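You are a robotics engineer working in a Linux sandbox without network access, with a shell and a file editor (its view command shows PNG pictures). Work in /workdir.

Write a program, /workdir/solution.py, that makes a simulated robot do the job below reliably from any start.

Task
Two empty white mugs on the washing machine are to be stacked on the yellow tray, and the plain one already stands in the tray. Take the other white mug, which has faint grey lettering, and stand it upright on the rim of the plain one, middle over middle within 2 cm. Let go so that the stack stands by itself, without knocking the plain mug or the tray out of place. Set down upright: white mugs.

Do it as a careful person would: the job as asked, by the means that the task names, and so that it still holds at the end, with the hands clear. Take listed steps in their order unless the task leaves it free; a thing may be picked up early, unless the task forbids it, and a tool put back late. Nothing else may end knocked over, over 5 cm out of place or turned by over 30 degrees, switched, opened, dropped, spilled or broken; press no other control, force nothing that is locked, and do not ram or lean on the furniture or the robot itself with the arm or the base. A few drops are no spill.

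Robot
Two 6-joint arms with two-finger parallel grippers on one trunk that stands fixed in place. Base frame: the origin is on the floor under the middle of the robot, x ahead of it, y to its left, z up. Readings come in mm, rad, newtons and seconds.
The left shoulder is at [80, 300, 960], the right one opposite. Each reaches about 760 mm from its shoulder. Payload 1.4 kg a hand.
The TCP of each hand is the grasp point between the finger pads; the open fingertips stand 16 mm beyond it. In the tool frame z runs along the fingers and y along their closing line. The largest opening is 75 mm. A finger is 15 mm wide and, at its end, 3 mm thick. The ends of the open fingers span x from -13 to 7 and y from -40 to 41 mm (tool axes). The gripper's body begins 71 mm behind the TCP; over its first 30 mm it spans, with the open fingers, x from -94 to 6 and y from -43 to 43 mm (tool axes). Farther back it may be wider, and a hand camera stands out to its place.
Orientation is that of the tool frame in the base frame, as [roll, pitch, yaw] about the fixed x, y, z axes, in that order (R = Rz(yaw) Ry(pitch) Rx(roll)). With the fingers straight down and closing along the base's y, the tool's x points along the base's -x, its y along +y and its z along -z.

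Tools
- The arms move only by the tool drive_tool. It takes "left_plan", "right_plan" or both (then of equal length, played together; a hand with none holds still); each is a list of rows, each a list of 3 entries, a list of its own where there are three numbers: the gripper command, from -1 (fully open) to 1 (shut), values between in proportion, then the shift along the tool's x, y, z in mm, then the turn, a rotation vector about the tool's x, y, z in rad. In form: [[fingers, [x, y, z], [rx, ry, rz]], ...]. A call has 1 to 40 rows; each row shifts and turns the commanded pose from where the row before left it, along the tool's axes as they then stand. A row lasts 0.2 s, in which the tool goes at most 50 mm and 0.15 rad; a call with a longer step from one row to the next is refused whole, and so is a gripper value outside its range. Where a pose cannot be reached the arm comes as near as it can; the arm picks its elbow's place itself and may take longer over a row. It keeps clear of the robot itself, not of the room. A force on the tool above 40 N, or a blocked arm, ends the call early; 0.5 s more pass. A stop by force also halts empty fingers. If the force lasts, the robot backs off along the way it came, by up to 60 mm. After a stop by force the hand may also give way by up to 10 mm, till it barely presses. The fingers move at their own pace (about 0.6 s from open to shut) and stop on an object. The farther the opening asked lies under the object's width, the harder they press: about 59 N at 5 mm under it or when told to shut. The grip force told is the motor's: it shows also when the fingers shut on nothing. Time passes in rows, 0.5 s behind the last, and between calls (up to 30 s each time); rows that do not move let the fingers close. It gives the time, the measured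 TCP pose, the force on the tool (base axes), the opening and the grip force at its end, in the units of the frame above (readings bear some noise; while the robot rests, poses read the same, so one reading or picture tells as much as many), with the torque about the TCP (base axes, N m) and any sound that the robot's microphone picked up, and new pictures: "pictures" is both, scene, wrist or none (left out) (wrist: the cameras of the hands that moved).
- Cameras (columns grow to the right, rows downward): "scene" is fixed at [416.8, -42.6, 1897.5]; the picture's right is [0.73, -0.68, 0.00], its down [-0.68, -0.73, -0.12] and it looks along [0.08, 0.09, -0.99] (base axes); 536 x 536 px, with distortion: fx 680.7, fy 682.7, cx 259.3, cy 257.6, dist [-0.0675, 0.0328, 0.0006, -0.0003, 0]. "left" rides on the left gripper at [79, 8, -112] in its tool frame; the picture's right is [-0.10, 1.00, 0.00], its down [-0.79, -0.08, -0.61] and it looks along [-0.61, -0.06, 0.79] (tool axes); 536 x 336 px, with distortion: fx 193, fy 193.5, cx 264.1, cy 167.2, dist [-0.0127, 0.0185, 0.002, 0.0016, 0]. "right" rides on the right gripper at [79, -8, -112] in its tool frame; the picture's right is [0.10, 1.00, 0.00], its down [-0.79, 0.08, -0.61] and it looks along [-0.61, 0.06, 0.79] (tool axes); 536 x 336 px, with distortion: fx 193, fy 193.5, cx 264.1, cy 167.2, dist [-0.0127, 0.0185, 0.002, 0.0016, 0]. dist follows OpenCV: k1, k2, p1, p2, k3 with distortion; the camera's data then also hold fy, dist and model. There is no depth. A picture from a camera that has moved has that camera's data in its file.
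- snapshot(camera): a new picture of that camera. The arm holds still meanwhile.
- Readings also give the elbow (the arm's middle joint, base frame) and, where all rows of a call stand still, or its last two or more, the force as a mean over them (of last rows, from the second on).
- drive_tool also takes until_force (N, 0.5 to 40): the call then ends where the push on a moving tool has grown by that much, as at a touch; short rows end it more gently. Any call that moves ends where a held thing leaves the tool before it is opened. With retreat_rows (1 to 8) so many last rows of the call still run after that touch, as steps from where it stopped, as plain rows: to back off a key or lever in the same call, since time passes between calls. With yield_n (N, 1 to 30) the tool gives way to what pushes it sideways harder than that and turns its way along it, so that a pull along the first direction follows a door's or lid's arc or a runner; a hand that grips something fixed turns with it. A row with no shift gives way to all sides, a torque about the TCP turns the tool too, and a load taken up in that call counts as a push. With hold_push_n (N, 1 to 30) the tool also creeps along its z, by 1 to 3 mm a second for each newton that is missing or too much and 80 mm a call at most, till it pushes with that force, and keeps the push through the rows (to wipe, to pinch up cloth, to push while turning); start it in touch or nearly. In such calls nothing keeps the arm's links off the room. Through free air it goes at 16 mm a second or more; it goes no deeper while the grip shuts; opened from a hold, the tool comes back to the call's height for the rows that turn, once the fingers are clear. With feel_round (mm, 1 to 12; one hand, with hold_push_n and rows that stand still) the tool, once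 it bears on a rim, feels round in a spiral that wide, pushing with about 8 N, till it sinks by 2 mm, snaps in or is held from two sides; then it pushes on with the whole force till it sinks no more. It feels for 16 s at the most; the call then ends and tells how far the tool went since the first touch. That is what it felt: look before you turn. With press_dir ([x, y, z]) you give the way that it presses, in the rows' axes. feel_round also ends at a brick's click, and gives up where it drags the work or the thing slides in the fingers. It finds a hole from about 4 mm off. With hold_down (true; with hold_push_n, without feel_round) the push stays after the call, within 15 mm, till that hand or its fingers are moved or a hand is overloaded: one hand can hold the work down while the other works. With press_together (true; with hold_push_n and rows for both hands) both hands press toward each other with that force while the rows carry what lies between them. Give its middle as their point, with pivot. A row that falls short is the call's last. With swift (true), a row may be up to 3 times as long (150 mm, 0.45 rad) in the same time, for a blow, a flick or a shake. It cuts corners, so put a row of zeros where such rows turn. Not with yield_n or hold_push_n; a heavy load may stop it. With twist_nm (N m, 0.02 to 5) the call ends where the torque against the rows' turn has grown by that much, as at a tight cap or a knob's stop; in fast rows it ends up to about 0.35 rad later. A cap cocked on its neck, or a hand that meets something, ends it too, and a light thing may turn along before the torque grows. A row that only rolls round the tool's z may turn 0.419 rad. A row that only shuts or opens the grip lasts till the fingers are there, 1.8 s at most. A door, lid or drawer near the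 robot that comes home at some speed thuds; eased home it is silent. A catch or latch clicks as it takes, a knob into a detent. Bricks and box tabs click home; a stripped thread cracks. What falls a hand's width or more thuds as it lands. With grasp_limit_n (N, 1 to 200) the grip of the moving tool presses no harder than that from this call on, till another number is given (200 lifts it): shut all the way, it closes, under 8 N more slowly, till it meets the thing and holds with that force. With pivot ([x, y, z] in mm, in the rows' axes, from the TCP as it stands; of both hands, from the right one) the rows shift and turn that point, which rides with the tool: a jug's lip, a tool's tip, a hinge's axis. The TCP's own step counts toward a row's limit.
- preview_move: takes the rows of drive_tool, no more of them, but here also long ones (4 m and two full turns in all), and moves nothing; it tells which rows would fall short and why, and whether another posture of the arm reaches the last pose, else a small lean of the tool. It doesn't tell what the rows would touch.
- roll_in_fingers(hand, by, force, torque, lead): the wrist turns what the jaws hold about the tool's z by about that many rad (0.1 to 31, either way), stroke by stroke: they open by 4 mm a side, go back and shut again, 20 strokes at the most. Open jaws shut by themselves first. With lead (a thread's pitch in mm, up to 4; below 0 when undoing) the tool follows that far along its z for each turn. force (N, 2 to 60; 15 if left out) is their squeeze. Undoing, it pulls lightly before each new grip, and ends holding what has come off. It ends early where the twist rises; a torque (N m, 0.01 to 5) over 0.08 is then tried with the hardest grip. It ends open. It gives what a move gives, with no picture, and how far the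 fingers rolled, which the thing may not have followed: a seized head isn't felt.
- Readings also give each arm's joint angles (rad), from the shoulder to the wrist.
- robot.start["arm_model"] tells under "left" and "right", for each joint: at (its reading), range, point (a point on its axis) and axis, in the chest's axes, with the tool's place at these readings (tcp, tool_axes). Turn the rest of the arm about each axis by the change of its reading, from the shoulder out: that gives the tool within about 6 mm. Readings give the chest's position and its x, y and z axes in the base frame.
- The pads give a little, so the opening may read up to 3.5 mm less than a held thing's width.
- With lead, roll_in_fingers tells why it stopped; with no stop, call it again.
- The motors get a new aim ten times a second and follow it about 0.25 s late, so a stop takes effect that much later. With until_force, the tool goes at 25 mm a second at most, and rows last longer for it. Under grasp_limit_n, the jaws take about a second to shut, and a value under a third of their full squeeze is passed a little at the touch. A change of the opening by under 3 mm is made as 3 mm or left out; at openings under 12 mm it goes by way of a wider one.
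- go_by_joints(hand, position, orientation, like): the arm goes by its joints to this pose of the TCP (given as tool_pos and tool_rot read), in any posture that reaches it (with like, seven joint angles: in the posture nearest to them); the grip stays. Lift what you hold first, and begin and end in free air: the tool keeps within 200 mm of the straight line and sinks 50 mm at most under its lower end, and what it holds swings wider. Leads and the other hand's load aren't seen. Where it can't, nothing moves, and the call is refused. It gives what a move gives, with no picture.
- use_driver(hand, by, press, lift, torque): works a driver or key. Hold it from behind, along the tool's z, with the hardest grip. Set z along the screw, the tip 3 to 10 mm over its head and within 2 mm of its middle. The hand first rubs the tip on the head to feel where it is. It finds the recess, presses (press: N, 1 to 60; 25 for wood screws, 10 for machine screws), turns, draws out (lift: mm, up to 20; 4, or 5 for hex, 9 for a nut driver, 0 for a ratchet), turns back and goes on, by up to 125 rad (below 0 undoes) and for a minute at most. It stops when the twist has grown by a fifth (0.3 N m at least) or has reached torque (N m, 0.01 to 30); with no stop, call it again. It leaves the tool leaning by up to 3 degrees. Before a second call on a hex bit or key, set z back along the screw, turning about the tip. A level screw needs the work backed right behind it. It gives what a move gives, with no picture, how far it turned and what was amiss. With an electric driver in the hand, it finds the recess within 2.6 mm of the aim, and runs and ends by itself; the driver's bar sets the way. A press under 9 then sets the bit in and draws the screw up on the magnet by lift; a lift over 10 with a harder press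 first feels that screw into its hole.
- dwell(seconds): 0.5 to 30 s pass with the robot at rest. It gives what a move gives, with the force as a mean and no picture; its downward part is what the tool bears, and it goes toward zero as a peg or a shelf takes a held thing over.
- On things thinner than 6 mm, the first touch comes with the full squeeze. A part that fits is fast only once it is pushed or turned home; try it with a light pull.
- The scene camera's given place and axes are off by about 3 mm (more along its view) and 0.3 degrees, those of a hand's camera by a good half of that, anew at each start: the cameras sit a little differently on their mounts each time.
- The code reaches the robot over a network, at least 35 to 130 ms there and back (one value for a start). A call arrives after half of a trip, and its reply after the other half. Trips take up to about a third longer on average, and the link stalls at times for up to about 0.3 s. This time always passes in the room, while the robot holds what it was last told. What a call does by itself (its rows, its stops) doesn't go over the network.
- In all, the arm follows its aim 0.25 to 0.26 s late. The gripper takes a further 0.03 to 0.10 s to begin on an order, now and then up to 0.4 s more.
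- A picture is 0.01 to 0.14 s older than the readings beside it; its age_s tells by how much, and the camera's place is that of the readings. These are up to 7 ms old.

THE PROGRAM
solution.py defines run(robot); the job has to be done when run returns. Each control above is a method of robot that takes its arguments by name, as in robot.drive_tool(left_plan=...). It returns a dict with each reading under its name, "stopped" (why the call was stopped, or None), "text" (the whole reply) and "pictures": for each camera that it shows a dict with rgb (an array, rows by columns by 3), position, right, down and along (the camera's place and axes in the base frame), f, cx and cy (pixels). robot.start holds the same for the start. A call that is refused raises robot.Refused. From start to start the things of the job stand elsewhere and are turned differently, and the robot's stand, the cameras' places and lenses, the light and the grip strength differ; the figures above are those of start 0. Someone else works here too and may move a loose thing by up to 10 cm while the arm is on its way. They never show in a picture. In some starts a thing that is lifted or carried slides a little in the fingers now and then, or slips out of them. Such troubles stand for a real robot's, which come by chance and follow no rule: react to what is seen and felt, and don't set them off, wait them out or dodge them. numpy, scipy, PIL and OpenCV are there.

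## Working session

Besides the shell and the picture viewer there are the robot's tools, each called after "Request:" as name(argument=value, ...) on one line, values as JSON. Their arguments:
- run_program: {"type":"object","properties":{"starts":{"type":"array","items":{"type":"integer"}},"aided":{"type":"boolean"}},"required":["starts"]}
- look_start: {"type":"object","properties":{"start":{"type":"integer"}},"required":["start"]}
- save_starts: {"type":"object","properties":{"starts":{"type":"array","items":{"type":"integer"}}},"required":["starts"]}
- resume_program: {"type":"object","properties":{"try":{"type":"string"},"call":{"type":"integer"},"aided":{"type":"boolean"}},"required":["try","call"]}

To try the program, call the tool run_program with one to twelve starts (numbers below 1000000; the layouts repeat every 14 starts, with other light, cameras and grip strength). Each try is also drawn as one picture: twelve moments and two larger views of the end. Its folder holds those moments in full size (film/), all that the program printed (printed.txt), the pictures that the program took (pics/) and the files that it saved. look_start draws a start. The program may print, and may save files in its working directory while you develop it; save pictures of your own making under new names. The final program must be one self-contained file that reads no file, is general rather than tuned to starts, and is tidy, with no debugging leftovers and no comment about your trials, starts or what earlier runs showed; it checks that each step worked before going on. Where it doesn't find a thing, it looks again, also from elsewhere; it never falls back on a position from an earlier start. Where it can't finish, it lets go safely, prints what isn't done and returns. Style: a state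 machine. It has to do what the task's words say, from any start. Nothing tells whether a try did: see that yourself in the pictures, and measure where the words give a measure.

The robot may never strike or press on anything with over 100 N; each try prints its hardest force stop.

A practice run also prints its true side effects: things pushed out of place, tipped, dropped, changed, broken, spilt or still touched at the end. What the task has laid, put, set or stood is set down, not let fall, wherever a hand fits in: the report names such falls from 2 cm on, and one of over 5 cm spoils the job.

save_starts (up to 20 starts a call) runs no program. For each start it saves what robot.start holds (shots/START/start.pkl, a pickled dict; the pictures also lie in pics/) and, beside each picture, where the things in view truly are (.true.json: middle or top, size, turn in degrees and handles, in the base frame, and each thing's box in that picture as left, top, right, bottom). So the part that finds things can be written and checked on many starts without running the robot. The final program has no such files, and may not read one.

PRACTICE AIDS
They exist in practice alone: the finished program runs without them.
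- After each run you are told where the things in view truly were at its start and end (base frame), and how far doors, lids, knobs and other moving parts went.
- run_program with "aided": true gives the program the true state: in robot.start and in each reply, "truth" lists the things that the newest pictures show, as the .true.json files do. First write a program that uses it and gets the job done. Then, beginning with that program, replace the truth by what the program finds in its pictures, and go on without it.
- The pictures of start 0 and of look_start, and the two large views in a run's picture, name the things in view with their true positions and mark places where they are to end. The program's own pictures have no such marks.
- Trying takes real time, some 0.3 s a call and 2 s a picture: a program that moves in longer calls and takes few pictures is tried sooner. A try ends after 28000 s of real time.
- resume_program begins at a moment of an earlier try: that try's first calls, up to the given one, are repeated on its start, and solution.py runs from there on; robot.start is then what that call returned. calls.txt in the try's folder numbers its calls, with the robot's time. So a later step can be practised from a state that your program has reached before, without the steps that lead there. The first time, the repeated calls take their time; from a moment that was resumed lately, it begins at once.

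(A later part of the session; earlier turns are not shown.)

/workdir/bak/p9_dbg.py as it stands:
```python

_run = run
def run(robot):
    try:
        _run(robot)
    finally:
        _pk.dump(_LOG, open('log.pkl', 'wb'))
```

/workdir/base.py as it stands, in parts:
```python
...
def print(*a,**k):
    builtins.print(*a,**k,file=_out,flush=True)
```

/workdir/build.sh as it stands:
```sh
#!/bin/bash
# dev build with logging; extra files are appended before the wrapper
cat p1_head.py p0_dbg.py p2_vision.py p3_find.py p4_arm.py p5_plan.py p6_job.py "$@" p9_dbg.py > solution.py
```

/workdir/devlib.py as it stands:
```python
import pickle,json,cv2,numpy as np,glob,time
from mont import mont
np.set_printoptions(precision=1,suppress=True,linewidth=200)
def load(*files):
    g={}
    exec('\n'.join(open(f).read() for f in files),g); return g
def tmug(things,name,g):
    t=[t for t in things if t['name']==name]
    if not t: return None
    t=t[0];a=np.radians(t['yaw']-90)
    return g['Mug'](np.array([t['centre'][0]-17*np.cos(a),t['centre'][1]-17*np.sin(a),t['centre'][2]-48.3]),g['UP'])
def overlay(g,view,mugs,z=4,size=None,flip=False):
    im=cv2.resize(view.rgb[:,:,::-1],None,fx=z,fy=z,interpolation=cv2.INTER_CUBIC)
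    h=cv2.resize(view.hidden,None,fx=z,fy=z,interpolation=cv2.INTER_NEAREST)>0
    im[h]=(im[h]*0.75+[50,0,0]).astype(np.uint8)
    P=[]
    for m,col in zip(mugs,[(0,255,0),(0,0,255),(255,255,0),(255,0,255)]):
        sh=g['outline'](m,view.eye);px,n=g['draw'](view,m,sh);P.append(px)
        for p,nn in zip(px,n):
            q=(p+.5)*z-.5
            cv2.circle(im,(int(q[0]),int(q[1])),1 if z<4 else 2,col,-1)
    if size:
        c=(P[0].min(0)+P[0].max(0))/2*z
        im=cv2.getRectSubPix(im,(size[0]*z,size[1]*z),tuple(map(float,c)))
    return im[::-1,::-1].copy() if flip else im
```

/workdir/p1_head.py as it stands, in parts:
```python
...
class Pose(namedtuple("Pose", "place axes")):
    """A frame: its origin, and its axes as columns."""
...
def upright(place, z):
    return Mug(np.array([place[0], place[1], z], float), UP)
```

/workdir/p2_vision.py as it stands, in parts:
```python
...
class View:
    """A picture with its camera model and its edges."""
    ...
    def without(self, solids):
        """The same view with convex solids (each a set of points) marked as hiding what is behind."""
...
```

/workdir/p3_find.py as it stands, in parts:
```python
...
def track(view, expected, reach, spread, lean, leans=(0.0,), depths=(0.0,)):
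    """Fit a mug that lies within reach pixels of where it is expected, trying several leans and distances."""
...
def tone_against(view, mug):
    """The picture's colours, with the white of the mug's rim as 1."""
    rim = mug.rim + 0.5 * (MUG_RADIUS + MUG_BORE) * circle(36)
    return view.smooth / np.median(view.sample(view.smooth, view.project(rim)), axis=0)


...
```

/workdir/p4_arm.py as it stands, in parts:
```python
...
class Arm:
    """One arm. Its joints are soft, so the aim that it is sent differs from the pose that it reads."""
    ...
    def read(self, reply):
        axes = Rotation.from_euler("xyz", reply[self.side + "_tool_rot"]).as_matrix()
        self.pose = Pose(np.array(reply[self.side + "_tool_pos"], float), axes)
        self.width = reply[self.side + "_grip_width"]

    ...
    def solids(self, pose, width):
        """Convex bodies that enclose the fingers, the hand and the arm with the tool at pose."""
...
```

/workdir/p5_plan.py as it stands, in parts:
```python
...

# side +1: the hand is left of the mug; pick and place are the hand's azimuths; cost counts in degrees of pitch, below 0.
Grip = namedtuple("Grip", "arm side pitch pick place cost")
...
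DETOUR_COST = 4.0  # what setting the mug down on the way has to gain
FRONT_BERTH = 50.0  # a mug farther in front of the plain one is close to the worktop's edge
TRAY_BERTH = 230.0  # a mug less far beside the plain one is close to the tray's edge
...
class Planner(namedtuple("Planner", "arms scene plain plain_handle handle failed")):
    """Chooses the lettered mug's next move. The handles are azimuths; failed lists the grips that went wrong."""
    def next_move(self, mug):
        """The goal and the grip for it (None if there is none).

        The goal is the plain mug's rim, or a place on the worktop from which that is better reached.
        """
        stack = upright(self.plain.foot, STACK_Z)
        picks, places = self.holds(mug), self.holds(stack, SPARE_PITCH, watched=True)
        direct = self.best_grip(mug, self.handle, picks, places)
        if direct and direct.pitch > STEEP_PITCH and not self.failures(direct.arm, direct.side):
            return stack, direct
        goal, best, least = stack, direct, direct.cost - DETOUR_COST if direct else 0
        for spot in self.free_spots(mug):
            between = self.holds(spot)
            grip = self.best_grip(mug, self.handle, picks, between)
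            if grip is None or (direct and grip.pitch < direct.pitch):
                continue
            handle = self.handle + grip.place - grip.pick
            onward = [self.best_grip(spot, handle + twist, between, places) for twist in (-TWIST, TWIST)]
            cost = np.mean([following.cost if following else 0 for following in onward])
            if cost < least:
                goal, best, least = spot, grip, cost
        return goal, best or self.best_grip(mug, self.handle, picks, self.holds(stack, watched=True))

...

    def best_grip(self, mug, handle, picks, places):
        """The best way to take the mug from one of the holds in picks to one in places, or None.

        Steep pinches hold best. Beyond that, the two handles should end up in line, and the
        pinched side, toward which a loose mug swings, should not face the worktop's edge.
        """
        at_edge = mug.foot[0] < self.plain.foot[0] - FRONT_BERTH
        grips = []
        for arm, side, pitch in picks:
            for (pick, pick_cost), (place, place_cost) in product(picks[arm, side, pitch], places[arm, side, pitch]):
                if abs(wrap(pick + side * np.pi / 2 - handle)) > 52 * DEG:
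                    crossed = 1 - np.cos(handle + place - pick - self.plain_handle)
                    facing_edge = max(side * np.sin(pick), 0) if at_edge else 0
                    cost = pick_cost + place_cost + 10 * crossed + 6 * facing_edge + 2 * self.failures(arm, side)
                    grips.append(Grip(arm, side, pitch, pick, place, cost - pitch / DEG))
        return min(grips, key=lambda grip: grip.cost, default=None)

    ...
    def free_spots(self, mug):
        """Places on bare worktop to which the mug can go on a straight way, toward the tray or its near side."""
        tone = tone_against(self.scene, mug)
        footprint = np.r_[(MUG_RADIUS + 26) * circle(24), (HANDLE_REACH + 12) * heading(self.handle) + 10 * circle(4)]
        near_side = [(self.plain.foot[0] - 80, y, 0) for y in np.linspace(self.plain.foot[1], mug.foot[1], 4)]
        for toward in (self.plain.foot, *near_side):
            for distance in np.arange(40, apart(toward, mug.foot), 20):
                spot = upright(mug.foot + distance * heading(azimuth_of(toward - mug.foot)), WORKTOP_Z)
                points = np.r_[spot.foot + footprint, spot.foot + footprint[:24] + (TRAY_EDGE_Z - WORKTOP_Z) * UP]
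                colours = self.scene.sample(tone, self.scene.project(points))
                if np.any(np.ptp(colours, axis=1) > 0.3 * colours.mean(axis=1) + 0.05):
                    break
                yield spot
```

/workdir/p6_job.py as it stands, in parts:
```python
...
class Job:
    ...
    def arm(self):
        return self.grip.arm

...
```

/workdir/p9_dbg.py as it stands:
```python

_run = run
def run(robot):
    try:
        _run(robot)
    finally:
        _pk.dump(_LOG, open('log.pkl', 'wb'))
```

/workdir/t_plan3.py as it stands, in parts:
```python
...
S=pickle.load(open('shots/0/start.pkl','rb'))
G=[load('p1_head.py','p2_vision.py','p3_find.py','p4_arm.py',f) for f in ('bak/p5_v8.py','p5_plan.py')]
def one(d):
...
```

```bash
cd /workdir; python3 - <<'EOF'
def sub(f,a,b):
    s=open(f).read(); assert s.count(a)==1,(f,a,s.count(a)); open(f,'w').write(s.replace(a,b))
sub('p5_plan.py','; cost counts in degrees of pitch, below 0.','; cost counts in degrees of pitch.')
sub('p5_plan.py','if direct else 0\n','if direct else NO_GRIP_COST\n')
sub('p5_plan.py','if following else 0 for','if following else NO_GRIP_COST for')
sub('p5_plan.py','FRONT_BERTH = 50.0','NO_GRIP_COST = 200.0\nFRONT_BERTH = 50.0')
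EOF
nproc; cat > t_cover.py <<'EOF'
from devlib import *
import types,multiprocessing as mp,sys
g=load('p1_head.py','p2_vision.py','p3_find.py','p4_arm.py','p5_plan.py');globals().update(g)
def one(a):
    d,ry=a
    S=pickle.load(open('shots/0/start.pkl','rb'))
    e=pickle.load(open(d+'/log.pkl','rb'))[0]
    A=[Arm(types.SimpleNamespace(start=S),s) for s in ('left','right')]
    v=View(e['pic']).without([so for a in A for so in a.solids(Pose(*e['arms'][a.side][0]),75)])
    p=track(v,tmug(e['truth'],'plain mug',g),10,(20,20,0.3),0.002).mug
    row=[]
    for rx in (-130,-70,-10,30,80,140):
        m=upright(p.foot+np.array([rx,ry,0]),850);h=0.05;s=''
        for k in range(4):
            goal,gr=Planner(A,v,p,0.0,h,[]).next_move(m)
            if gr is None: s+='NONE';break
            s+='%s%s%.0f '%(gr.arm.side[0],'+' if gr.side>0 else '-',np.degrees(gr.pitch))
            h+=gr.place-gr.pick+(0.1 if gr.side>0 else 0)
            if goal.foot[2]>900: s+='h%.0f'%np.degrees(h);break
            m=goal
        row.append('%-20s'%s)
    return '%s %s %d: %s'%(d[5:],p.foot[:2].round(),ry,'|'.join(row))
if __name__=='__main__':
    ds=['runs/031_start140','runs/027_start81','runs/029_start87','runs/027_start78','runs/031_start57','runs/031_start82']
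    with mp.Pool(4) as P:
        for r in P.imap(one,[(d,ry) for d in ds for ry in (-170,-215,-280,-400)]): print(r)
EOF
time python3 t_cover.py
```

```text
2
031_start140 [609. 130.] -170: l+33 h30            |l+33 h27            |l+33 h24            |l+30 h22            |NONE                |NONE                
031_start140 [609. 130.] -215: l+33 h24            |l+33 h30            |l+33 h27            |r-42 l+33 h28       |r-33 l+33 h21       |NONE                
031_start140 [609. 130.] -280: l+33 h29            |l+33 h25            |r-56 l+33 h26       |r-46 l+33 h24       |r-36 l+33 h26       |NONE                
031_start140 [609. 130.] -400: NONE                |r-56 l+33 h28       |r+50 l+33 h21       |r-50 l+33 h27       |r+42 l+33 h22       |NONE                
027_start81 [601. 178.] -170: l+36 h21            |l+36 h18            |l+36 h15            |l+36 h14            |NONE                |NONE                
027_start81 [601. 178.] -215: l+36 h25            |l+36 h22            |l+36 h19            |l+33 h17            |r-30 l+36 h19       |NONE                
027_start81 [601. 178.] -280: l+36 h20            |l+36 h17            |l+33 h24            |r+42 l+36 h19       |r-36 l+36 h15       |NONE                
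027_start81 [601. 178.] -400: l+33 h18            |NONE                |r-50 l+36 h17       |r-46 l+36 h15       |r-42 l+36 h17       |NONE                
029_start87 [555. 133.] -170: l+42 h22            |l+42 h29            |l+42 h25            |l+42 h13            |l+33 h11            |NONE                
029_start87 [555. 133.] -215: l+42 h26            |l+42 h22            |l+42 h29            |r+56 l+42 h27       |r+46 l+42 h28       |NONE                
029_start87 [555. 133.] -280: l+42 h21            |l+42 h27            |r+56 l+42 h21       |r-56 l+42 h26       |r+50 l+42 h26       |NONE                
029_start87 [555. 133.] -400: r-56 l+42 h29       |r-56 l+42 h21       |r+56 l+42 h24       |r+56 l-42 h16       |r-50 l+42 h29       |r-39 l+42 h20       
027_start78 [550.  85.] -170: l+39 h12            |l+39 h8             |l+39 h14            |l+36 h2             |r-30 h20            |r-30 h22            
027_start78 [550.  85.] -215: l+39 h5             |l+39 h11            |l+39 h8             |r-56 l+39 h9        |r+50 l+39 h8        |r-30 h26            
027_start78 [550.  85.] -280: l+39 h9             |l+36 h5             |r-56 l+39 h6        |r-56 l+39 h7        |r-50 l+39 h9        |r-30 h31            
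027_start78 [550.  85.] -400: r-56 l+39 h6        |r-30 h25            |r-30 h24            |r-30 h23            |r-30 h23            |r+42 l+39 h7        
031_start57 [504.  83.] -170: l+46 h-6            |l+46 h-1            |l+46 h-5            |l+46 h-7            |l+36 h-20           |r-30 h23            
031_start57 [504.  83.] -215: l+46 h-3            |l+46 h2             |l+46 h-2            |r-56 l+46 h-6       |r-56 l+46 h-6       |r-30 h27            
031_start57 [504.  83.] -280: l+46 h1             |r-56 l+46 h0        |r-56 l+46 h-0       |r-56 l+46 h-2       |r-56 l+46 h-1       |r-30 h24            
031_start57 [504.  83.] -400: r-30 h30            |r-30 h28            |r-30 h27            |r-56 r-56 r-56 r-30 h27|r-56 r-56 r-30 h26  |r-50 r-56 r-30 h25  
031_start82 [499. 126.] -170: l+50 h25            |l+50 h20            |l+50 h26            |l+50 h14            |l+42 h2             |l-30 h11            
031_start82 [499. 126.] -215: l+50 h19            |l+50 h24            |l+50 h20            |l+46 h18            |r-56 l+50 h21       |r+33 h33            
031_start82 [499. 126.] -280: l+50 h23            |l+50 h19            |r+56 l-50 h15       |r+56 l-50 h16       |r-56 l-50 h10       |r+33 h28            
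031_start82 [499. 126.] -400: r-56 l+50 h21       |r-56 l-50 h19       |r+56 l-50 h30       |r+33 h28            |r+33 h29            |r+33 h30            
real	1m32.265s
user	2m55.404s
sys	0m1.444s
```

```bash
cd /workdir; python3 - <<'EOF'
def sub(f,a,b):
    s=open(f).read(); assert s.count(a)==1,(f,a,s.count(a)); open(f,'w').write(s.replace(a,b))
sub('p5_plan.py','''                if np.any(np.ptp(colours, axis=1) > 0.3 * colours.mean(axis=1) + 0.05):
                    break
                yield spot
''','''                if np.all(np.ptp(colours, axis=1) < 0.3 * colours.mean(axis=1) + 0.05):
                    yield spot
''')
sub('p5_plan.py','''"""Places on bare worktop to which the mug can go on a straight way, toward the tray or its near side."""
        tone = tone_against(self.scene, mug)''','''"""Places on bare worktop between the mug and the tray or the line of its near side."""
        tone = tone_against(self.scene, self.plain)''')
EOF
time python3 t_cover.py
```

```text
031_start140 [609. 130.] -170: l+33 h30            |l+33 h27            |l+33 h24            |l+30 h22            |NONE                |NONE                
031_start140 [609. 130.] -215: l+33 h24            |l+33 h30            |l+33 h27            |r-42 l+33 h28       |r-33 l+33 h21       |NONE                
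031_start140 [609. 130.] -280: l+33 h29            |l+33 h25            |r-56 l+33 h26       |r-46 l+33 h24       |r-36 l+33 h26       |NONE                
031_start140 [609. 130.] -400: r-56 l+33 h25       |r-56 l+33 h28       |r+50 l+33 h21       |r-50 l+33 h27       |r+42 l+33 h22       |NONE                
027_start81 [601. 178.] -170: l+36 h21            |l+36 h18            |l+36 h15            |l+36 h14            |NONE                |NONE                
027_start81 [601. 178.] -215: l+36 h25            |l+36 h22            |l+36 h19            |l+33 h17            |r-30 l+36 h19       |NONE                
027_start81 [601. 178.] -280: l+36 h20            |l+36 h17            |l+33 h24            |r+42 l+36 h19       |r-36 l+36 h24       |NONE                
027_start81 [601. 178.] -400: l+33 h18            |r-56 l+36 h18       |r-50 l+36 h17       |r-46 l+36 h15       |r-42 l+36 h17       |NONE                
029_start87 [555. 133.] -170: l+42 h22            |l+42 h29            |l+42 h25            |l+42 h13            |l+33 h11            |NONE                
029_start87 [555. 133.] -215: l+42 h26            |l+42 h22            |l+42 h29            |r+56 l+42 h27       |r+46 l+42 h28       |r-30 l+42 h22       
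029_start87 [555. 133.] -280: l+42 h21            |l+42 h27            |r+56 l+42 h21       |r-56 l+42 h26       |r+50 l+42 h26       |r-36 l+42 h28       
029_start87 [555. 133.] -400: r-56 l+42 h29       |r-56 l+42 h21       |r+56 l+42 h24       |r+56 l-42 h16       |r-50 l+42 h29       |r-39 l+42 h20       
027_start78 [550.  85.] -170: l+39 h12            |l+39 h8             |l+39 h14            |l+36 h2             |r-30 h20            |r-30 h22            
027_start78 [550.  85.] -215: l+39 h5             |l+39 h11            |l+39 h8             |r-56 l+39 h9        |r+50 l+39 h8        |r-36 l+39 h12       
027_start78 [550.  85.] -280: l+39 h9             |l+36 h5             |r-56 l+39 h6        |r-56 l+39 h7        |r-50 l+39 h9        |r-39 l+39 h8        
027_start78 [550.  85.] -400: r-56 l+39 h6        |r-56 l+39 h12       |r+56 l+36 h14       |r-56 l+39 h10       |r+56 l+39 h7        |r+42 l+39 h7        
031_start57 [504.  83.] -170: l+46 h-6            |l+46 h-1            |l+46 h-5            |l+46 h-7            |l+36 h-20           |r-30 h23            
031_start57 [504.  83.] -215: l+46 h-3            |l+46 h2             |l+46 h-2            |r-56 l+46 h-6       |r-56 l+46 h-6       |r-46 l+46 h-7       
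031_start57 [504.  83.] -280: l+46 h1             |r-56 l+46 h0        |r-56 l+46 h-0       |r-56 l+46 h-2       |r-56 l+46 h-1       |r-50 l+46 h0        
031_start57 [504.  83.] -400: r-56 r-56 r-30 h30  |r-56 l+46 h1        |r+56 r-56 r-30 h32  |r-56 r-56 r-56 r-30 h27|r-56 r-56 r-30 h26  |r-50 r-56 r-30 h25  
031_start82 [499. 126.] -170: l+50 h25            |l+50 h20            |l+50 h26            |l+50 h14            |l+42 h2             |l-30 h11            
031_start82 [499. 126.] -215: l+50 h19            |l+50 h24            |l+50 h20            |l+46 h18            |r-56 l+50 h21       |r-42 l+50 h24       
031_start82 [499. 126.] -280: l+50 h23            |l+50 h19            |r+56 l-50 h15       |r+56 l-50 h16       |r-56 l-50 h10       |r+50 l-50 h11       
031_start82 [499. 126.] -400: r-56 l+50 h21       |r-56 l-50 h19       |r+56 l-50 h30       |r+56 l-50 h28       |r-56 l-50 h24       |r-50 l-50 h22       
real	1m36.701s
user	3m7.632s
sys	0m1.149s
```

```bash
cd /workdir; python3 - <<'EOF'
def sub(f,a,b):
    s=open(f).read(); assert s.count(a)==1,(f,a,s.count(a)); open(f,'w').write(s.replace(a,b))
sub('p5_plan.py','self.best_grip(mug, self.handle, picks, between)','self.best_grip(mug, self.handle, picks, between, crossing_cost=50)')
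sub('p5_plan.py','def best_grip(self, mug, handle, picks, places):','def best_grip(self, mug, handle, picks, places, crossing_cost=10):')
sub('p5_plan.py','''                    crossed = 1 - np.cos(handle + place - pick - self.plain_handle)
''','''                    crossed = crossing_cost * (1 - np.cos(handle + place - pick - self.plain_handle))
''')
sub('p5_plan.py','place_cost + 10 * crossed + 6','place_cost + crossed + 6')
EOF
time python3 t_cover.py | grep -v -- "-170"; ./build.sh
```

```text
031_start140 [609. 130.] -215: l+33 h24            |l+33 h30            |l+33 h27            |r-42 l+33 h28       |r-33 l+33 h21       |NONE                
031_start140 [609. 130.] -280: l+33 h29            |l+33 h25            |r-56 l+33 h26       |r-46 l+33 h24       |r-36 l+33 h26       |NONE                
031_start140 [609. 130.] -400: r-56 l+33 h21       |r-56 l+33 h29       |r+50 l+33 h21       |r-50 l+33 h27       |r+42 l+33 h22       |NONE                
027_start81 [601. 178.] -215: l+36 h25            |l+36 h22            |l+36 h19            |l+33 h17            |r-30 l+36 h19       |NONE                
027_start81 [601. 178.] -280: l+36 h20            |l+36 h17            |l+33 h24            |r+46 l+36 h21       |r-36 l+36 h14       |NONE                
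027_start81 [601. 178.] -400: r-56 l+36 h21       |r-50 l+36 h19       |r+46 l+36 h22       |r+42 l+36 h21       |r-42 l+36 h17       |NONE                
029_start87 [555. 133.] -215: l+42 h26            |l+42 h22            |l+42 h29            |r+56 l+42 h27       |r+46 l+42 h28       |r-30 l+42 h22       
029_start87 [555. 133.] -280: l+42 h21            |l+42 h27            |r+56 l+42 h21       |r-56 l+42 h26       |r+50 l+42 h26       |r-36 l+42 h28       
029_start87 [555. 133.] -400: r-56 l+42 h25       |r-56 l+42 h22       |r+56 l+42 h24       |r+56 l+42 h23       |r-50 l+42 h29       |r-39 l+42 h20       
027_start78 [550.  85.] -215: l+39 h5             |l+39 h11            |l+39 h8             |r-56 l+39 h9        |r+50 l+39 h8        |r-36 l+39 h12       
027_start78 [550.  85.] -280: l+39 h9             |l+36 h5             |r+56 l+39 h10       |r-56 l+39 h6        |r-50 l+39 h7        |r-39 l+39 h8        
027_start78 [550.  85.] -400: r-56 l+39 h10       |r-56 l+39 h12       |r+56 l+39 h14       |r-56 l+39 h10       |r+56 l+39 h4        |r+42 l+39 h7        
031_start57 [504.  83.] -215: l+46 h-3            |l+46 h2             |l+46 h-2            |r-56 l+46 h-6       |r-56 l+46 h-6       |r-46 l+46 h-7       
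031_start57 [504.  83.] -280: l+46 h1             |r-56 l+46 h-0       |r-56 l+46 h-0       |r-56 l+46 h-2       |r-56 l+46 h-1       |r-50 l+46 h0        
031_start57 [504.  83.] -400: r-56 l+46 h-6       |r-56 l+46 h1        |r-56 l+46 h-6       |r-56 l+46 h-7       |r-56 l+46 h-7       |r-50 l+46 h-8       
031_start82 [499. 126.] -215: l+50 h19            |l+50 h24            |l+50 h20            |l+46 h18            |r-56 l+50 h21       |r-42 l+50 h21       
031_start82 [499. 126.] -280: l+50 h23            |l+50 h19            |r+56 l+50 h23       |r+56 l+50 h24       |r-56 l+50 h18       |r+50 l+50 h26       
031_start82 [499. 126.] -400: r-56 l+50 h21       |r-56 l+50 h22       |r+56 l-50 h10       |r+56 l+50 h26       |r-56 l+50 h21       |r-50 l+50 h20       
real	1m40.119s
user	3m8.274s
sys	0m1.170s
```

Request:
run_program(starts=[140,141,154,156,160,151,148,57], aided=true)

```text
start 140: the program ran to its end; ended at 122 s after 81 calls; force stops 0; side effects: none; picture: runs/032_start140/film.png
truly, at the start (base frame, mm): wrapped mug blank middle [582.0, -97.0, 898.0], turned 90.0 degrees; plain mug middle [617.0, 130.0, 902.0], turned 90.0 degrees; washing machine start button middle [434.0, -205.0, 760.0], slid to -0.0 (shut 0.0, open 2.0); washing machine soap drawer middle [517.0, 236.0, 770.0], slid to 0.0 (shut 0.0, open 200.0); tumble dryer start button middle [414.0, 435.0, 760.0], slid to -0.0 (shut 0.0, open 2.0); washing machine power button middle [434.0, -100.0, 760.0], slid to -0.0 (shut 0.0, open 2.0); finished work tray middle [600.0, 130.0, 865.0], turned -180.0 degrees; washing machine program dial middle [426.0, 55.0, 776.0], turned to -0.0 degrees (shut 0.0, open 315.0); tumble dryer power button middle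 [414.0, 540.0, 760.0], slid to -0.0 (shut 0.0, open 2.0); lint roller middle [570.0, 600.0, 876.0], turned 100.0 degrees; fabric softener middle [810.0, 170.0, 981.0], turned -100.0 degrees
truly, at the end (base frame, mm): wrapped mug blank middle [616.0, 138.0, 999.0], turned 115.0 degrees; plain mug middle [617.0, 130.0, 902.0], turned 90.0 degrees; washing machine start button middle [434.0, -205.0, 760.0], slid to -0.0 (shut 0.0, open 2.0); washing machine soap drawer middle [517.0, 236.0, 770.0], slid to 0.0 (shut 0.0, open 200.0); washing machine power button middle [434.0, -100.0, 760.0], slid to -0.0 (shut 0.0, open 2.0); washing machine program dial middle [426.0, 55.0, 776.0], turned to -0.0 degrees (shut 0.0, open 315.0); finished work tray middle [600.0, 130.0, 865.0], turned 180.0 degrees; lint roller middle [570.0, 600.0, 876.0], turned 100.0 degrees
truly, parts that move: washing machine start button slides from 0 (shut) to 2 (open) mm: -0 at the start, -0 to -0 on the way, -0 at the end; washing machine soap drawer slides from 0 (shut) to 200 (open) mm: 0 at the start, 0 to 0 on the way, 0 at the end; tumble dryer start button slides from 0 (shut) to 2 (open) mm: -0 at the start, -0 to -0 on the way, -0 at the end; washing machine power button slides from 0 (shut) to 2 (open) mm: -0 at the start, -0 to -0 on the way, -0 at the end; washing machine program dial turns from 0 (shut) to 315 (open) degrees: -0 at the start, -0 to -0 on the way, -0 at the end; tumble dryer power button slides from 0 (shut) to 2 (open) mm: -0 at the start, -0 to -0 on the way, -0 at the end
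Setback: the arm halted (stopped in row 7 (left hand): the held thing left the tool; the commanded pose is now the measured one)
Setback: the arm halted (stopped in row 8 (left hand): the held thing left the tool; the commanded pose is now the measured one)
Done: the mug stands on the plain one, 2 mm from its middle.

start 141: the program ran to its end; ended at 125 s after 94 calls; force stops 0; side effects: none; picture: runs/032_start141/film.png
truly, at the start (base frame, mm): wrapped mug blank middle [484.0, -225.0, 898.0], turned 90.0 degrees; plain mug middle [517.0, 80.0, 902.0], turned 90.0 degrees; washing machine start button middle [334.0, -255.0, 760.0], slid to -0.0 (shut 0.0, open 2.0); washing machine soap drawer middle [417.0, 186.0, 770.0], slid to 0.0 (shut 0.0, open 200.0); tumble dryer start button middle [314.0, 385.0, 760.0], slid to -0.0 (shut 0.0, open 2.0); washing machine power button middle [334.0, -150.0, 760.0], slid to -0.0 (shut 0.0, open 2.0); finished work tray middle [500.0, 80.0, 865.0], turned -180.0 degrees; lint roller middle [470.0, 550.0, 876.0], turned 100.0 degrees; washing machine program dial middle [326.0, 5.0, 776.0], turned to -0.0 degrees (shut 0.0, open 315.0); fabric softener middle [710.0, 120.0, 981.0], turned -100.0 degrees; lid middle [710.0, 120.0, 1098.0], turned -100.0 degrees; laundry detergent middle [690.0, -120.0, 991.0], turned -90.0 degrees
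truly, at the end (base frame, mm): wrapped mug blank middle [519.0, 82.0, 999.0], turned 97.0 degrees; plain mug middle [517.0, 80.0, 902.0], turned 90.0 degrees; tumble dryer start button middle [314.0, 385.0, 760.0], slid to -0.0 (shut 0.0, open 2.0); washing machine start button middle [334.0, -255.0, 760.0], slid to -0.0 (shut 0.0, open 2.0); washing machine soap drawer middle [417.0, 186.0, 770.0], slid to 0.0 (shut 0.0, open 200.0); washing machine power button middle [334.0, -150.0, 760.0], slid to -0.0 (shut 0.0, open 2.0); lint roller middle [470.0, 550.0, 876.0], turned 100.0 degrees; finished work tray middle [500.0, 80.0, 865.0], turned -180.0 degrees; washing machine program dial middle [326.0, 5.0, 776.0], turned to -0.0 degrees (shut 0.0, open 315.0); laundry detergent middle [690.0, -120.0, 991.0], turned -90.0 degrees; lid middle [690.0, -120.0, 1116.0], turned -90.0 degrees
truly, parts that move: washing machine start button slides from 0 (shut) to 2 (open) mm: -0 at the start, -0 to -0 on the way, -0 at the end; washing machine soap drawer slides from 0 (shut) to 200 (open) mm: 0 at the start, 0 to 0 on the way, 0 at the end; tumble dryer start button slides from 0 (shut) to 2 (open) mm: -0 at the start, -0 to -0 on the way, -0 at the end; washing machine power button slides from 0 (shut) to 2 (open) mm: -0 at the start, -0 to -0 on the way, -0 at the end; washing machine program dial turns from 0 (shut) to 315 (open) degrees: -0 at the start, -0 to -0 on the way, -0 at the end
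Setback: the mug was lost from its place as the fingers came down
Done: the mug stands on the plain one, 3 mm from its middle.

start 154: the program ran to its end; ended at 59 s after 52 calls; force stops 0; side effects: none; picture: runs/032_start154/film.png
truly, at the start (base frame, mm): wrapped mug blank middle [582.0, -97.0, 898.0], turned 90.0 degrees; plain mug middle [617.0, 130.0, 902.0], turned 90.0 degrees; washing machine start button middle [434.0, -205.0, 760.0], slid to -0.0 (shut 0.0, open 2.0); washing machine soap drawer middle [517.0, 236.0, 770.0], slid to 0.0 (shut 0.0, open 200.0); tumble dryer start button middle [414.0, 435.0, 760.0], slid to -0.0 (shut 0.0, open 2.0); washing machine power button middle [434.0, -100.0, 760.0], slid to -0.0 (shut 0.0, open 2.0); finished work tray middle [600.0, 130.0, 865.0], turned -180.0 degrees; washing machine program dial middle [426.0, 55.0, 776.0], turned to -0.0 degrees (shut 0.0, open 315.0); tumble dryer power button middle [414.0, 540.0, 760.0], slid to -0.0 (shut 0.0, open 2.0); lint roller middle [570.0, 600.0, 876.0], turned 100.0 degrees; tumble dryer program dial middle [406.0, 695.0, 776.0], turned to -0.0 degrees (shut 0.0, open 315.0); fabric softener middle [810.0, 170.0, 981.0], turned -100.0 degrees
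truly, at the end (base frame, mm): wrapped mug blank middle [618.0, 137.0, 999.0], turned 114.0 degrees; plain mug middle [617.0, 130.0, 902.0], turned 90.0 degrees; washing machine start button middle [434.0, -205.0, 760.0], slid to -0.0 (shut 0.0, open 2.0); washing machine soap drawer middle [517.0, 236.0, 770.0], slid to 0.0 (shut 0.0, open 200.0); washing machine power button middle [434.0, -100.0, 760.0], slid to -0.0 (shut 0.0, open 2.0); washing machine program dial middle [426.0, 55.0, 776.0], turned to -0.0 degrees (shut 0.0, open 315.0); finished work tray middle [600.0, 130.0, 865.0], turned 180.0 degrees; lint roller middle [570.0, 600.0, 876.0], turned 100.0 degrees; tumble dryer program dial middle [406.0, 695.0, 776.0], turned to -0.0 degrees (shut 0.0, open 315.0)
truly, parts that move: washing machine start button slides from 0 (shut) to 2 (open) mm: -0 at the start, -0 to -0 on the way, -0 at the end; washing machine soap drawer slides from 0 (shut) to 200 (open) mm: 0 at the start, 0 to 0 on the way, 0 at the end; tumble dryer start button slides from 0 (shut) to 2 (open) mm: -0 at the start, -0 to -0 on the way, -0 at the end; washing machine power button slides from 0 (shut) to 2 (open) mm: -0 at the start, -0 to -0 on the way, -0 at the end; washing machine program dial turns from 0 (shut) to 315 (open) degrees: -0 at the start, -0 to -0 on the way, -0 at the end; tumble dryer power button slides from 0 (shut) to 2 (open) mm: -0 at the start, -0 to -0 on the way, -0 at the end; tumble dryer program dial turns from 0 (shut) to 315 (open) degrees: -0 at the start, -0 to -0 on the way, -0 at the end
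Done: the mug stands on the plain one, 2 mm from its middle.

start 156: the program ran to its end; ended at 141 s after 93 calls; force stops 0; side effects: none; picture: runs/032_start156/film.png
truly, at the start (base frame, mm): wrapped mug blank middle [562.0, -200.0, 898.0], turned 90.0 degrees; plain mug middle [517.0, 130.0, 902.0], turned 90.0 degrees; washing machine soap drawer middle [417.0, 236.0, 770.0], slid to 0.0 (shut 0.0, open 200.0); washing machine start button middle [334.0, -205.0, 760.0], slid to -0.0 (shut 0.0, open 2.0); finished work tray middle [500.0, 130.0, 865.0], turned -180.0 degrees; washing machine power button middle [334.0, -100.0, 760.0], slid to -0.0 (shut 0.0, open 2.0); washing machine program dial middle [326.0, 55.0, 776.0], turned to -0.0 degrees (shut 0.0, open 315.0); lint roller middle [470.0, 600.0, 876.0], turned 100.0 degrees; fabric softener middle [710.0, 170.0, 981.0], turned -100.0 degrees; laundry detergent middle [690.0, -70.0, 991.0], turned -90.0 degrees; lid middle [710.0, 170.0, 1098.0], turned -100.0 degrees; lid middle [690.0, -70.0, 1116.0], turned -90.0 degrees
truly, at the end (base frame, mm): wrapped mug blank middle [517.0, 135.0, 999.0], turned 107.0 degrees; plain mug middle [517.0, 130.0, 902.0], turned 90.0 degrees; tumble dryer start button middle [314.0, 435.0, 760.0], slid to -0.0 (shut 0.0, open 2.0); washing machine soap drawer middle [417.0, 236.0, 770.0], slid to 0.0 (shut 0.0, open 200.0); washing machine start button middle [334.0, -205.0, 760.0], slid to -0.0 (shut 0.0, open 2.0); finished work tray middle [500.0, 130.0, 865.0], turned -180.0 degrees; washing machine power button middle [334.0, -100.0, 760.0], slid to -0.0 (shut 0.0, open 2.0); washing machine program dial middle [326.0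, 55.0, 776.0], turned to -0.0 degrees (shut 0.0, open 315.0); fabric softener middle [710.0, 170.0, 981.0], turned -100.0 degrees; lid middle [710.0, 170.0, 1098.0], turned -100.0 degrees
truly, parts that move: washing machine soap drawer slides from 0 (shut) to 200 (open) mm: 0 at the start, 0 to 0 on the way, 0 at the end; washing machine start button slides from 0 (shut) to 2 (open) mm: -0 at the start, -0 to -0 on the way, -0 at the end; washing machine power button slides from 0 (shut) to 2 (open) mm: -0 at the start, -0 to -0 on the way, -0 at the end; washing machine program dial turns from 0 (shut) to 315 (open) degrees: -0 at the start, -0 to -0 on the way, -0 at the end; tumble dryer start button slides from 0 (shut) to 2 (open) mm: -0 at the start, -0 to -0 on the way, -0 at the end
Setback: the mug was lost from its place as the fingers came down
Done: the mug stands on the plain one, 2 mm from its middle.

start 160: the program ran to its end; ended at 125 s after 96 calls; force stops 0; side effects: none; picture: runs/032_start160/film.png
truly, at the start (base frame, mm): wrapped mug blank middle [535.0, -192.0, 898.0], turned 90.0 degrees; plain mug middle [517.0, 130.0, 902.0], turned 90.0 degrees; washing machine soap drawer middle [417.0, 236.0, 770.0], slid to 0.0 (shut 0.0, open 200.0); washing machine start button middle [334.0, -205.0, 760.0], slid to -0.0 (shut 0.0, open 2.0); finished work tray middle [500.0, 130.0, 865.0], turned -180.0 degrees; washing machine power button middle [334.0, -100.0, 760.0], slid to -0.0 (shut 0.0, open 2.0); washing machine program dial middle [326.0, 55.0, 776.0], turned to -0.0 degrees (shut 0.0, open 315.0); lint roller middle [470.0, 600.0, 876.0], turned 100.0 degrees; fabric softener middle [710.0,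 170.0, 981.0], turned -100.0 degrees; laundry detergent middle [690.0, -70.0, 991.0], turned -90.0 degrees; lid middle [710.0, 170.0, 1098.0], turned -100.0 degrees; lid middle [690.0, -70.0, 1116.0], turned -90.0 degrees
truly, at the end (base frame, mm): wrapped mug blank middle [518.0, 130.0, 999.0], turned 90.0 degrees; plain mug middle [517.0, 130.0, 902.0], turned 90.0 degrees; washing machine start button middle [334.0, -205.0, 760.0], slid to -0.0 (shut 0.0, open 2.0); washing machine soap drawer middle [417.0, 236.0, 770.0], slid to 0.0 (shut 0.0, open 200.0); finished work tray middle [500.0, 130.0, 865.0], turned -180.0 degrees; washing machine power button middle [334.0, -100.0, 760.0], slid to -0.0 (shut 0.0, open 2.0); washing machine program dial middle [326.0, 55.0, 776.0], turned to -0.0 degrees (shut 0.0, open 315.0); fabric softener middle [710.0, 170.0, 981.0], turned -100.0 degrees; lid middle [710.0, 170.0, 1098.0], turned -100.0 degrees
truly, parts that move: washing machine soap drawer slides from 0 (shut) to 200 (open) mm: 0 at the start, 0 to 0 on the way, 0 at the end; washing machine start button slides from 0 (shut) to 2 (open) mm: -0 at the start, -0 to -0 on the way, -0 at the end; washing machine power button slides from 0 (shut) to 2 (open) mm: -0 at the start, -0 to -0 on the way, -0 at the end; washing machine program dial turns from 0 (shut) to 315 (open) degrees: -0 at the start, -0 to -0 on the way, -0 at the end; tumble dryer start button slides from 0 (shut) to 2 (open) mm: -0 at the start, -0 to -0 on the way, -0 at the end
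Done: the mug stands on the plain one, 1 mm from its middle.

start 151: the program ran to its end; ended at 53 s after 41 calls; force stops 0; side effects: none; picture: runs/032_start151/film.png
truly, at the start (base frame, mm): wrapped mug blank middle [572.0, -87.0, 898.0], turned 90.0 degrees; plain mug middle [617.0, 180.0, 902.0], turned 90.0 degrees; washing machine soap drawer middle [517.0, 286.0, 770.0], slid to 0.0 (shut 0.0, open 200.0); washing machine start button middle [434.0, -155.0, 760.0], slid to -0.0 (shut 0.0, open 2.0); tumble dryer start button middle [414.0, 485.0, 760.0], slid to -0.0 (shut 0.0, open 2.0); washing machine program dial middle [426.0, 105.0, 776.0], turned to -0.0 degrees (shut 0.0, open 315.0); finished work tray middle [600.0, 180.0, 865.0], turned -180.0 degrees; washing machine power button middle [434.0, -50.0, 760.0], slid to -0.0 (shut 0.0, open 2.0); tumble dryer power button middle [414.0, 590.0, 760.0], slid to -0.0 (shut 0.0, open 2.0); lint roller middle [570.0, 650.0, 876.0], turned 100.0 degrees; fabric softener middle [810.0, 220.0, 981.0], turned -100.0 degrees
truly, at the end (base frame, mm): wrapped mug blank middle [615.0, 187.0, 999.0], turned 117.0 degrees; plain mug middle [617.0, 180.0, 902.0], turned 90.0 degrees; washing machine start button middle [434.0, -155.0, 760.0], slid to -0.0 (shut 0.0, open 2.0); washing machine soap drawer middle [517.0, 286.0, 770.0], slid to 0.0 (shut 0.0, open 200.0); washing machine program dial middle [426.0, 105.0, 776.0], turned to -0.0 degrees (shut 0.0, open 315.0); finished work tray middle [600.0, 180.0, 865.0], turned -180.0 degrees; washing machine power button middle [434.0, -50.0, 760.0], slid to -0.0 (shut 0.0, open 2.0)
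truly, parts that move: washing machine soap drawer slides from 0 (shut) to 200 (open) mm: 0 at the start, 0 to 0 on the way, 0 at the end; washing machine start button slides from 0 (shut) to 2 (open) mm: -0 at the start, -0 to -0 on the way, -0 at the end; tumble dryer start button slides from 0 (shut) to 2 (open) mm: -0 at the start, -0 to -0 on the way, -0 at the end; washing machine program dial turns from 0 (shut) to 315 (open) degrees: -0 at the start, -0 to -0 on the way, -0 at the end; washing machine power button slides from 0 (shut) to 2 (open) mm: -0 at the start, -0 to -0 on the way, -0 at the end; tumble dryer power button slides from 0 (shut) to 2 (open) mm: -0 at the start, -0 to -0 on the way, -0 at the end
Done: the mug stands on the plain one, 0 mm from its middle.

start 148: the program ran to its end; ended at 119 s after 85 calls; force stops 0; side effects: none; picture: runs/032_start148/film.png
truly, at the start (base frame, mm): wrapped mug blank middle [546.0, -137.0, 898.0], turned 90.0 degrees; plain mug middle [567.0, 80.0, 902.0], turned 90.0 degrees; washing machine start button middle [384.0, -255.0, 760.0], slid to -0.0 (shut 0.0, open 2.0); tumble dryer start button middle [364.0, 385.0, 760.0], slid to -0.0 (shut 0.0, open 2.0); washing machine soap drawer middle [467.0, 186.0, 770.0], slid to 0.0 (shut 0.0, open 200.0); washing machine power button middle [384.0, -150.0, 760.0], slid to -0.0 (shut 0.0, open 2.0); tumble dryer power button middle [364.0, 490.0, 760.0], slid to -0.0 (shut 0.0, open 2.0); finished work tray middle [550.0, 80.0, 865.0], turned -180.0 degrees; lint roller middle [520.0, 550.0, 876.0], turned 100.0 degrees; washing machine program dial middle [376.0, 5.0, 776.0], turned to -0.0 degrees (shut 0.0, open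 315.0); laundry detergent middle [740.0, -120.0, 991.0], turned -90.0 degrees; fabric softener middle [760.0, 120.0, 981.0], turned -100.0 degrees
truly, at the end (base frame, mm): wrapped mug blank middle [569.0, 88.0, 999.0], turned 102.0 degrees; plain mug middle [568.0, 85.0, 902.0], turned 90.0 degrees; washing machine start button middle [384.0, -255.0, 760.0], slid to -0.0 (shut 0.0, open 2.0); washing machine soap drawer middle [467.0, 186.0, 770.0], slid to 0.0 (shut 0.0, open 200.0); washing machine power button middle [384.0, -150.0, 760.0], slid to -0.0 (shut 0.0, open 2.0); finished work tray middle [550.0, 81.0, 865.0], turned -180.0 degrees; lint roller middle [520.0, 550.0, 876.0], turned 100.0 degrees; washing machine program dial middle [376.0, 5.0, 776.0], turned to -0.0 degrees (shut 0.0, open 315.0)
truly, parts that move: washing machine start button slides from 0 (shut) to 2 (open) mm: -0 at the start, -0 to -0 on the way, -0 at the end; tumble dryer start button slides from 0 (shut) to 2 (open) mm: -0 at the start, -0 to -0 on the way, -0 at the end; washing machine soap drawer slides from 0 (shut) to 200 (open) mm: 0 at the start, 0 to 0 on the way, 0 at the end; washing machine power button slides from 0 (shut) to 2 (open) mm: -0 at the start, -0 to -0 on the way, -0 at the end; tumble dryer power button slides from 0 (shut) to 2 (open) mm: -0 at the start, -0 to -0 on the way, -0 at the end; washing machine program dial turns from 0 (shut) to 315 (open) degrees: -0 at the start, -0 to -0 on the way, -0 at the end
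Setback: the hand's camera did not find the mug where it had been seen
Done: the mug stands on the plain one, 2 mm from its middle.

start 57: the program ran to its end; ended at 97 s after 79 calls; force stops 0; side effects: none; picture: runs/032_start57/film.png
truly, at the start (base frame, mm): wrapped mug blank middle [484.0, -225.0, 898.0], turned 90.0 degrees; plain mug middle [517.0, 80.0, 902.0], turned 90.0 degrees; washing machine start button middle [334.0, -255.0, 760.0], slid to -0.0 (shut 0.0, open 2.0); washing machine soap drawer middle [417.0, 186.0, 770.0], slid to 0.0 (shut 0.0, open 200.0); tumble dryer start button middle [314.0, 385.0, 760.0], slid to -0.0 (shut 0.0, open 2.0); washing machine power button middle [334.0, -150.0, 760.0], slid to -0.0 (shut 0.0, open 2.0); finished work tray middle [500.0, 80.0, 865.0], turned -180.0 degrees; tumble dryer power button middle [314.0, 490.0, 760.0], slid to -0.0 (shut 0.0, open 2.0); lint roller middle [470.0, 550.0, 876.0], turned 100.0 degrees; washing machine program dial middle [326.0, 5.0, 776.0], turned to -0.0 degrees (shut 0.0, open 315.0); fabric softener middle [710.0, 120.0, 981.0], turned -100.0 degrees; lid middle [710.0, 120.0, 1098.0], turned -100.0 degrees; laundry detergent middle [690.0, -120.0, 991.0], turned -90.0 degrees
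truly, at the end (base frame, mm): wrapped mug blank middle [516.0, 82.0, 999.0], turned 89.0 degrees; plain mug middle [517.0, 80.0, 902.0], turned 90.0 degrees; washing machine start button middle [334.0, -255.0, 760.0], slid to -0.0 (shut 0.0, open 2.0); washing machine soap drawer middle [417.0, 186.0, 770.0], slid to 0.0 (shut 0.0, open 200.0); washing machine power button middle [334.0, -150.0, 760.0], slid to -0.0 (shut 0.0, open 2.0); finished work tray middle [500.0, 80.0, 865.0], turned 180.0 degrees; washing machine program dial middle [326.0, 5.0, 776.0], turned to -0.0 degrees (shut 0.0, open 315.0); laundry detergent middle [690.0, -120.0, 991.0], turned -90.0 degrees
truly, parts that move: washing machine start button slides from 0 (shut) to 2 (open) mm: -0 at the start, -0 to -0 on the way, -0 at the end; washing machine soap drawer slides from 0 (shut) to 200 (open) mm: 0 at the start, 0 to 0 on the way, 0 at the end; tumble dryer start button slides from 0 (shut) to 2 (open) mm: -0 at the start, -0 to -0 on the way, -0 at the end; washing machine power button slides from 0 (shut) to 2 (open) mm: -0 at the start, -0 to -0 on the way, -0 at the end; tumble dryer power button slides from 0 (shut) to 2 (open) mm: -0 at the start, -0 to -0 on the way, -0 at the end; washing machine program dial turns from 0 (shut) to 315 (open) degrees: -0 at the start, -0 to -0 on the way, -0 at the end
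Done: the mug stands on the plain one, 3 mm from its middle.
```

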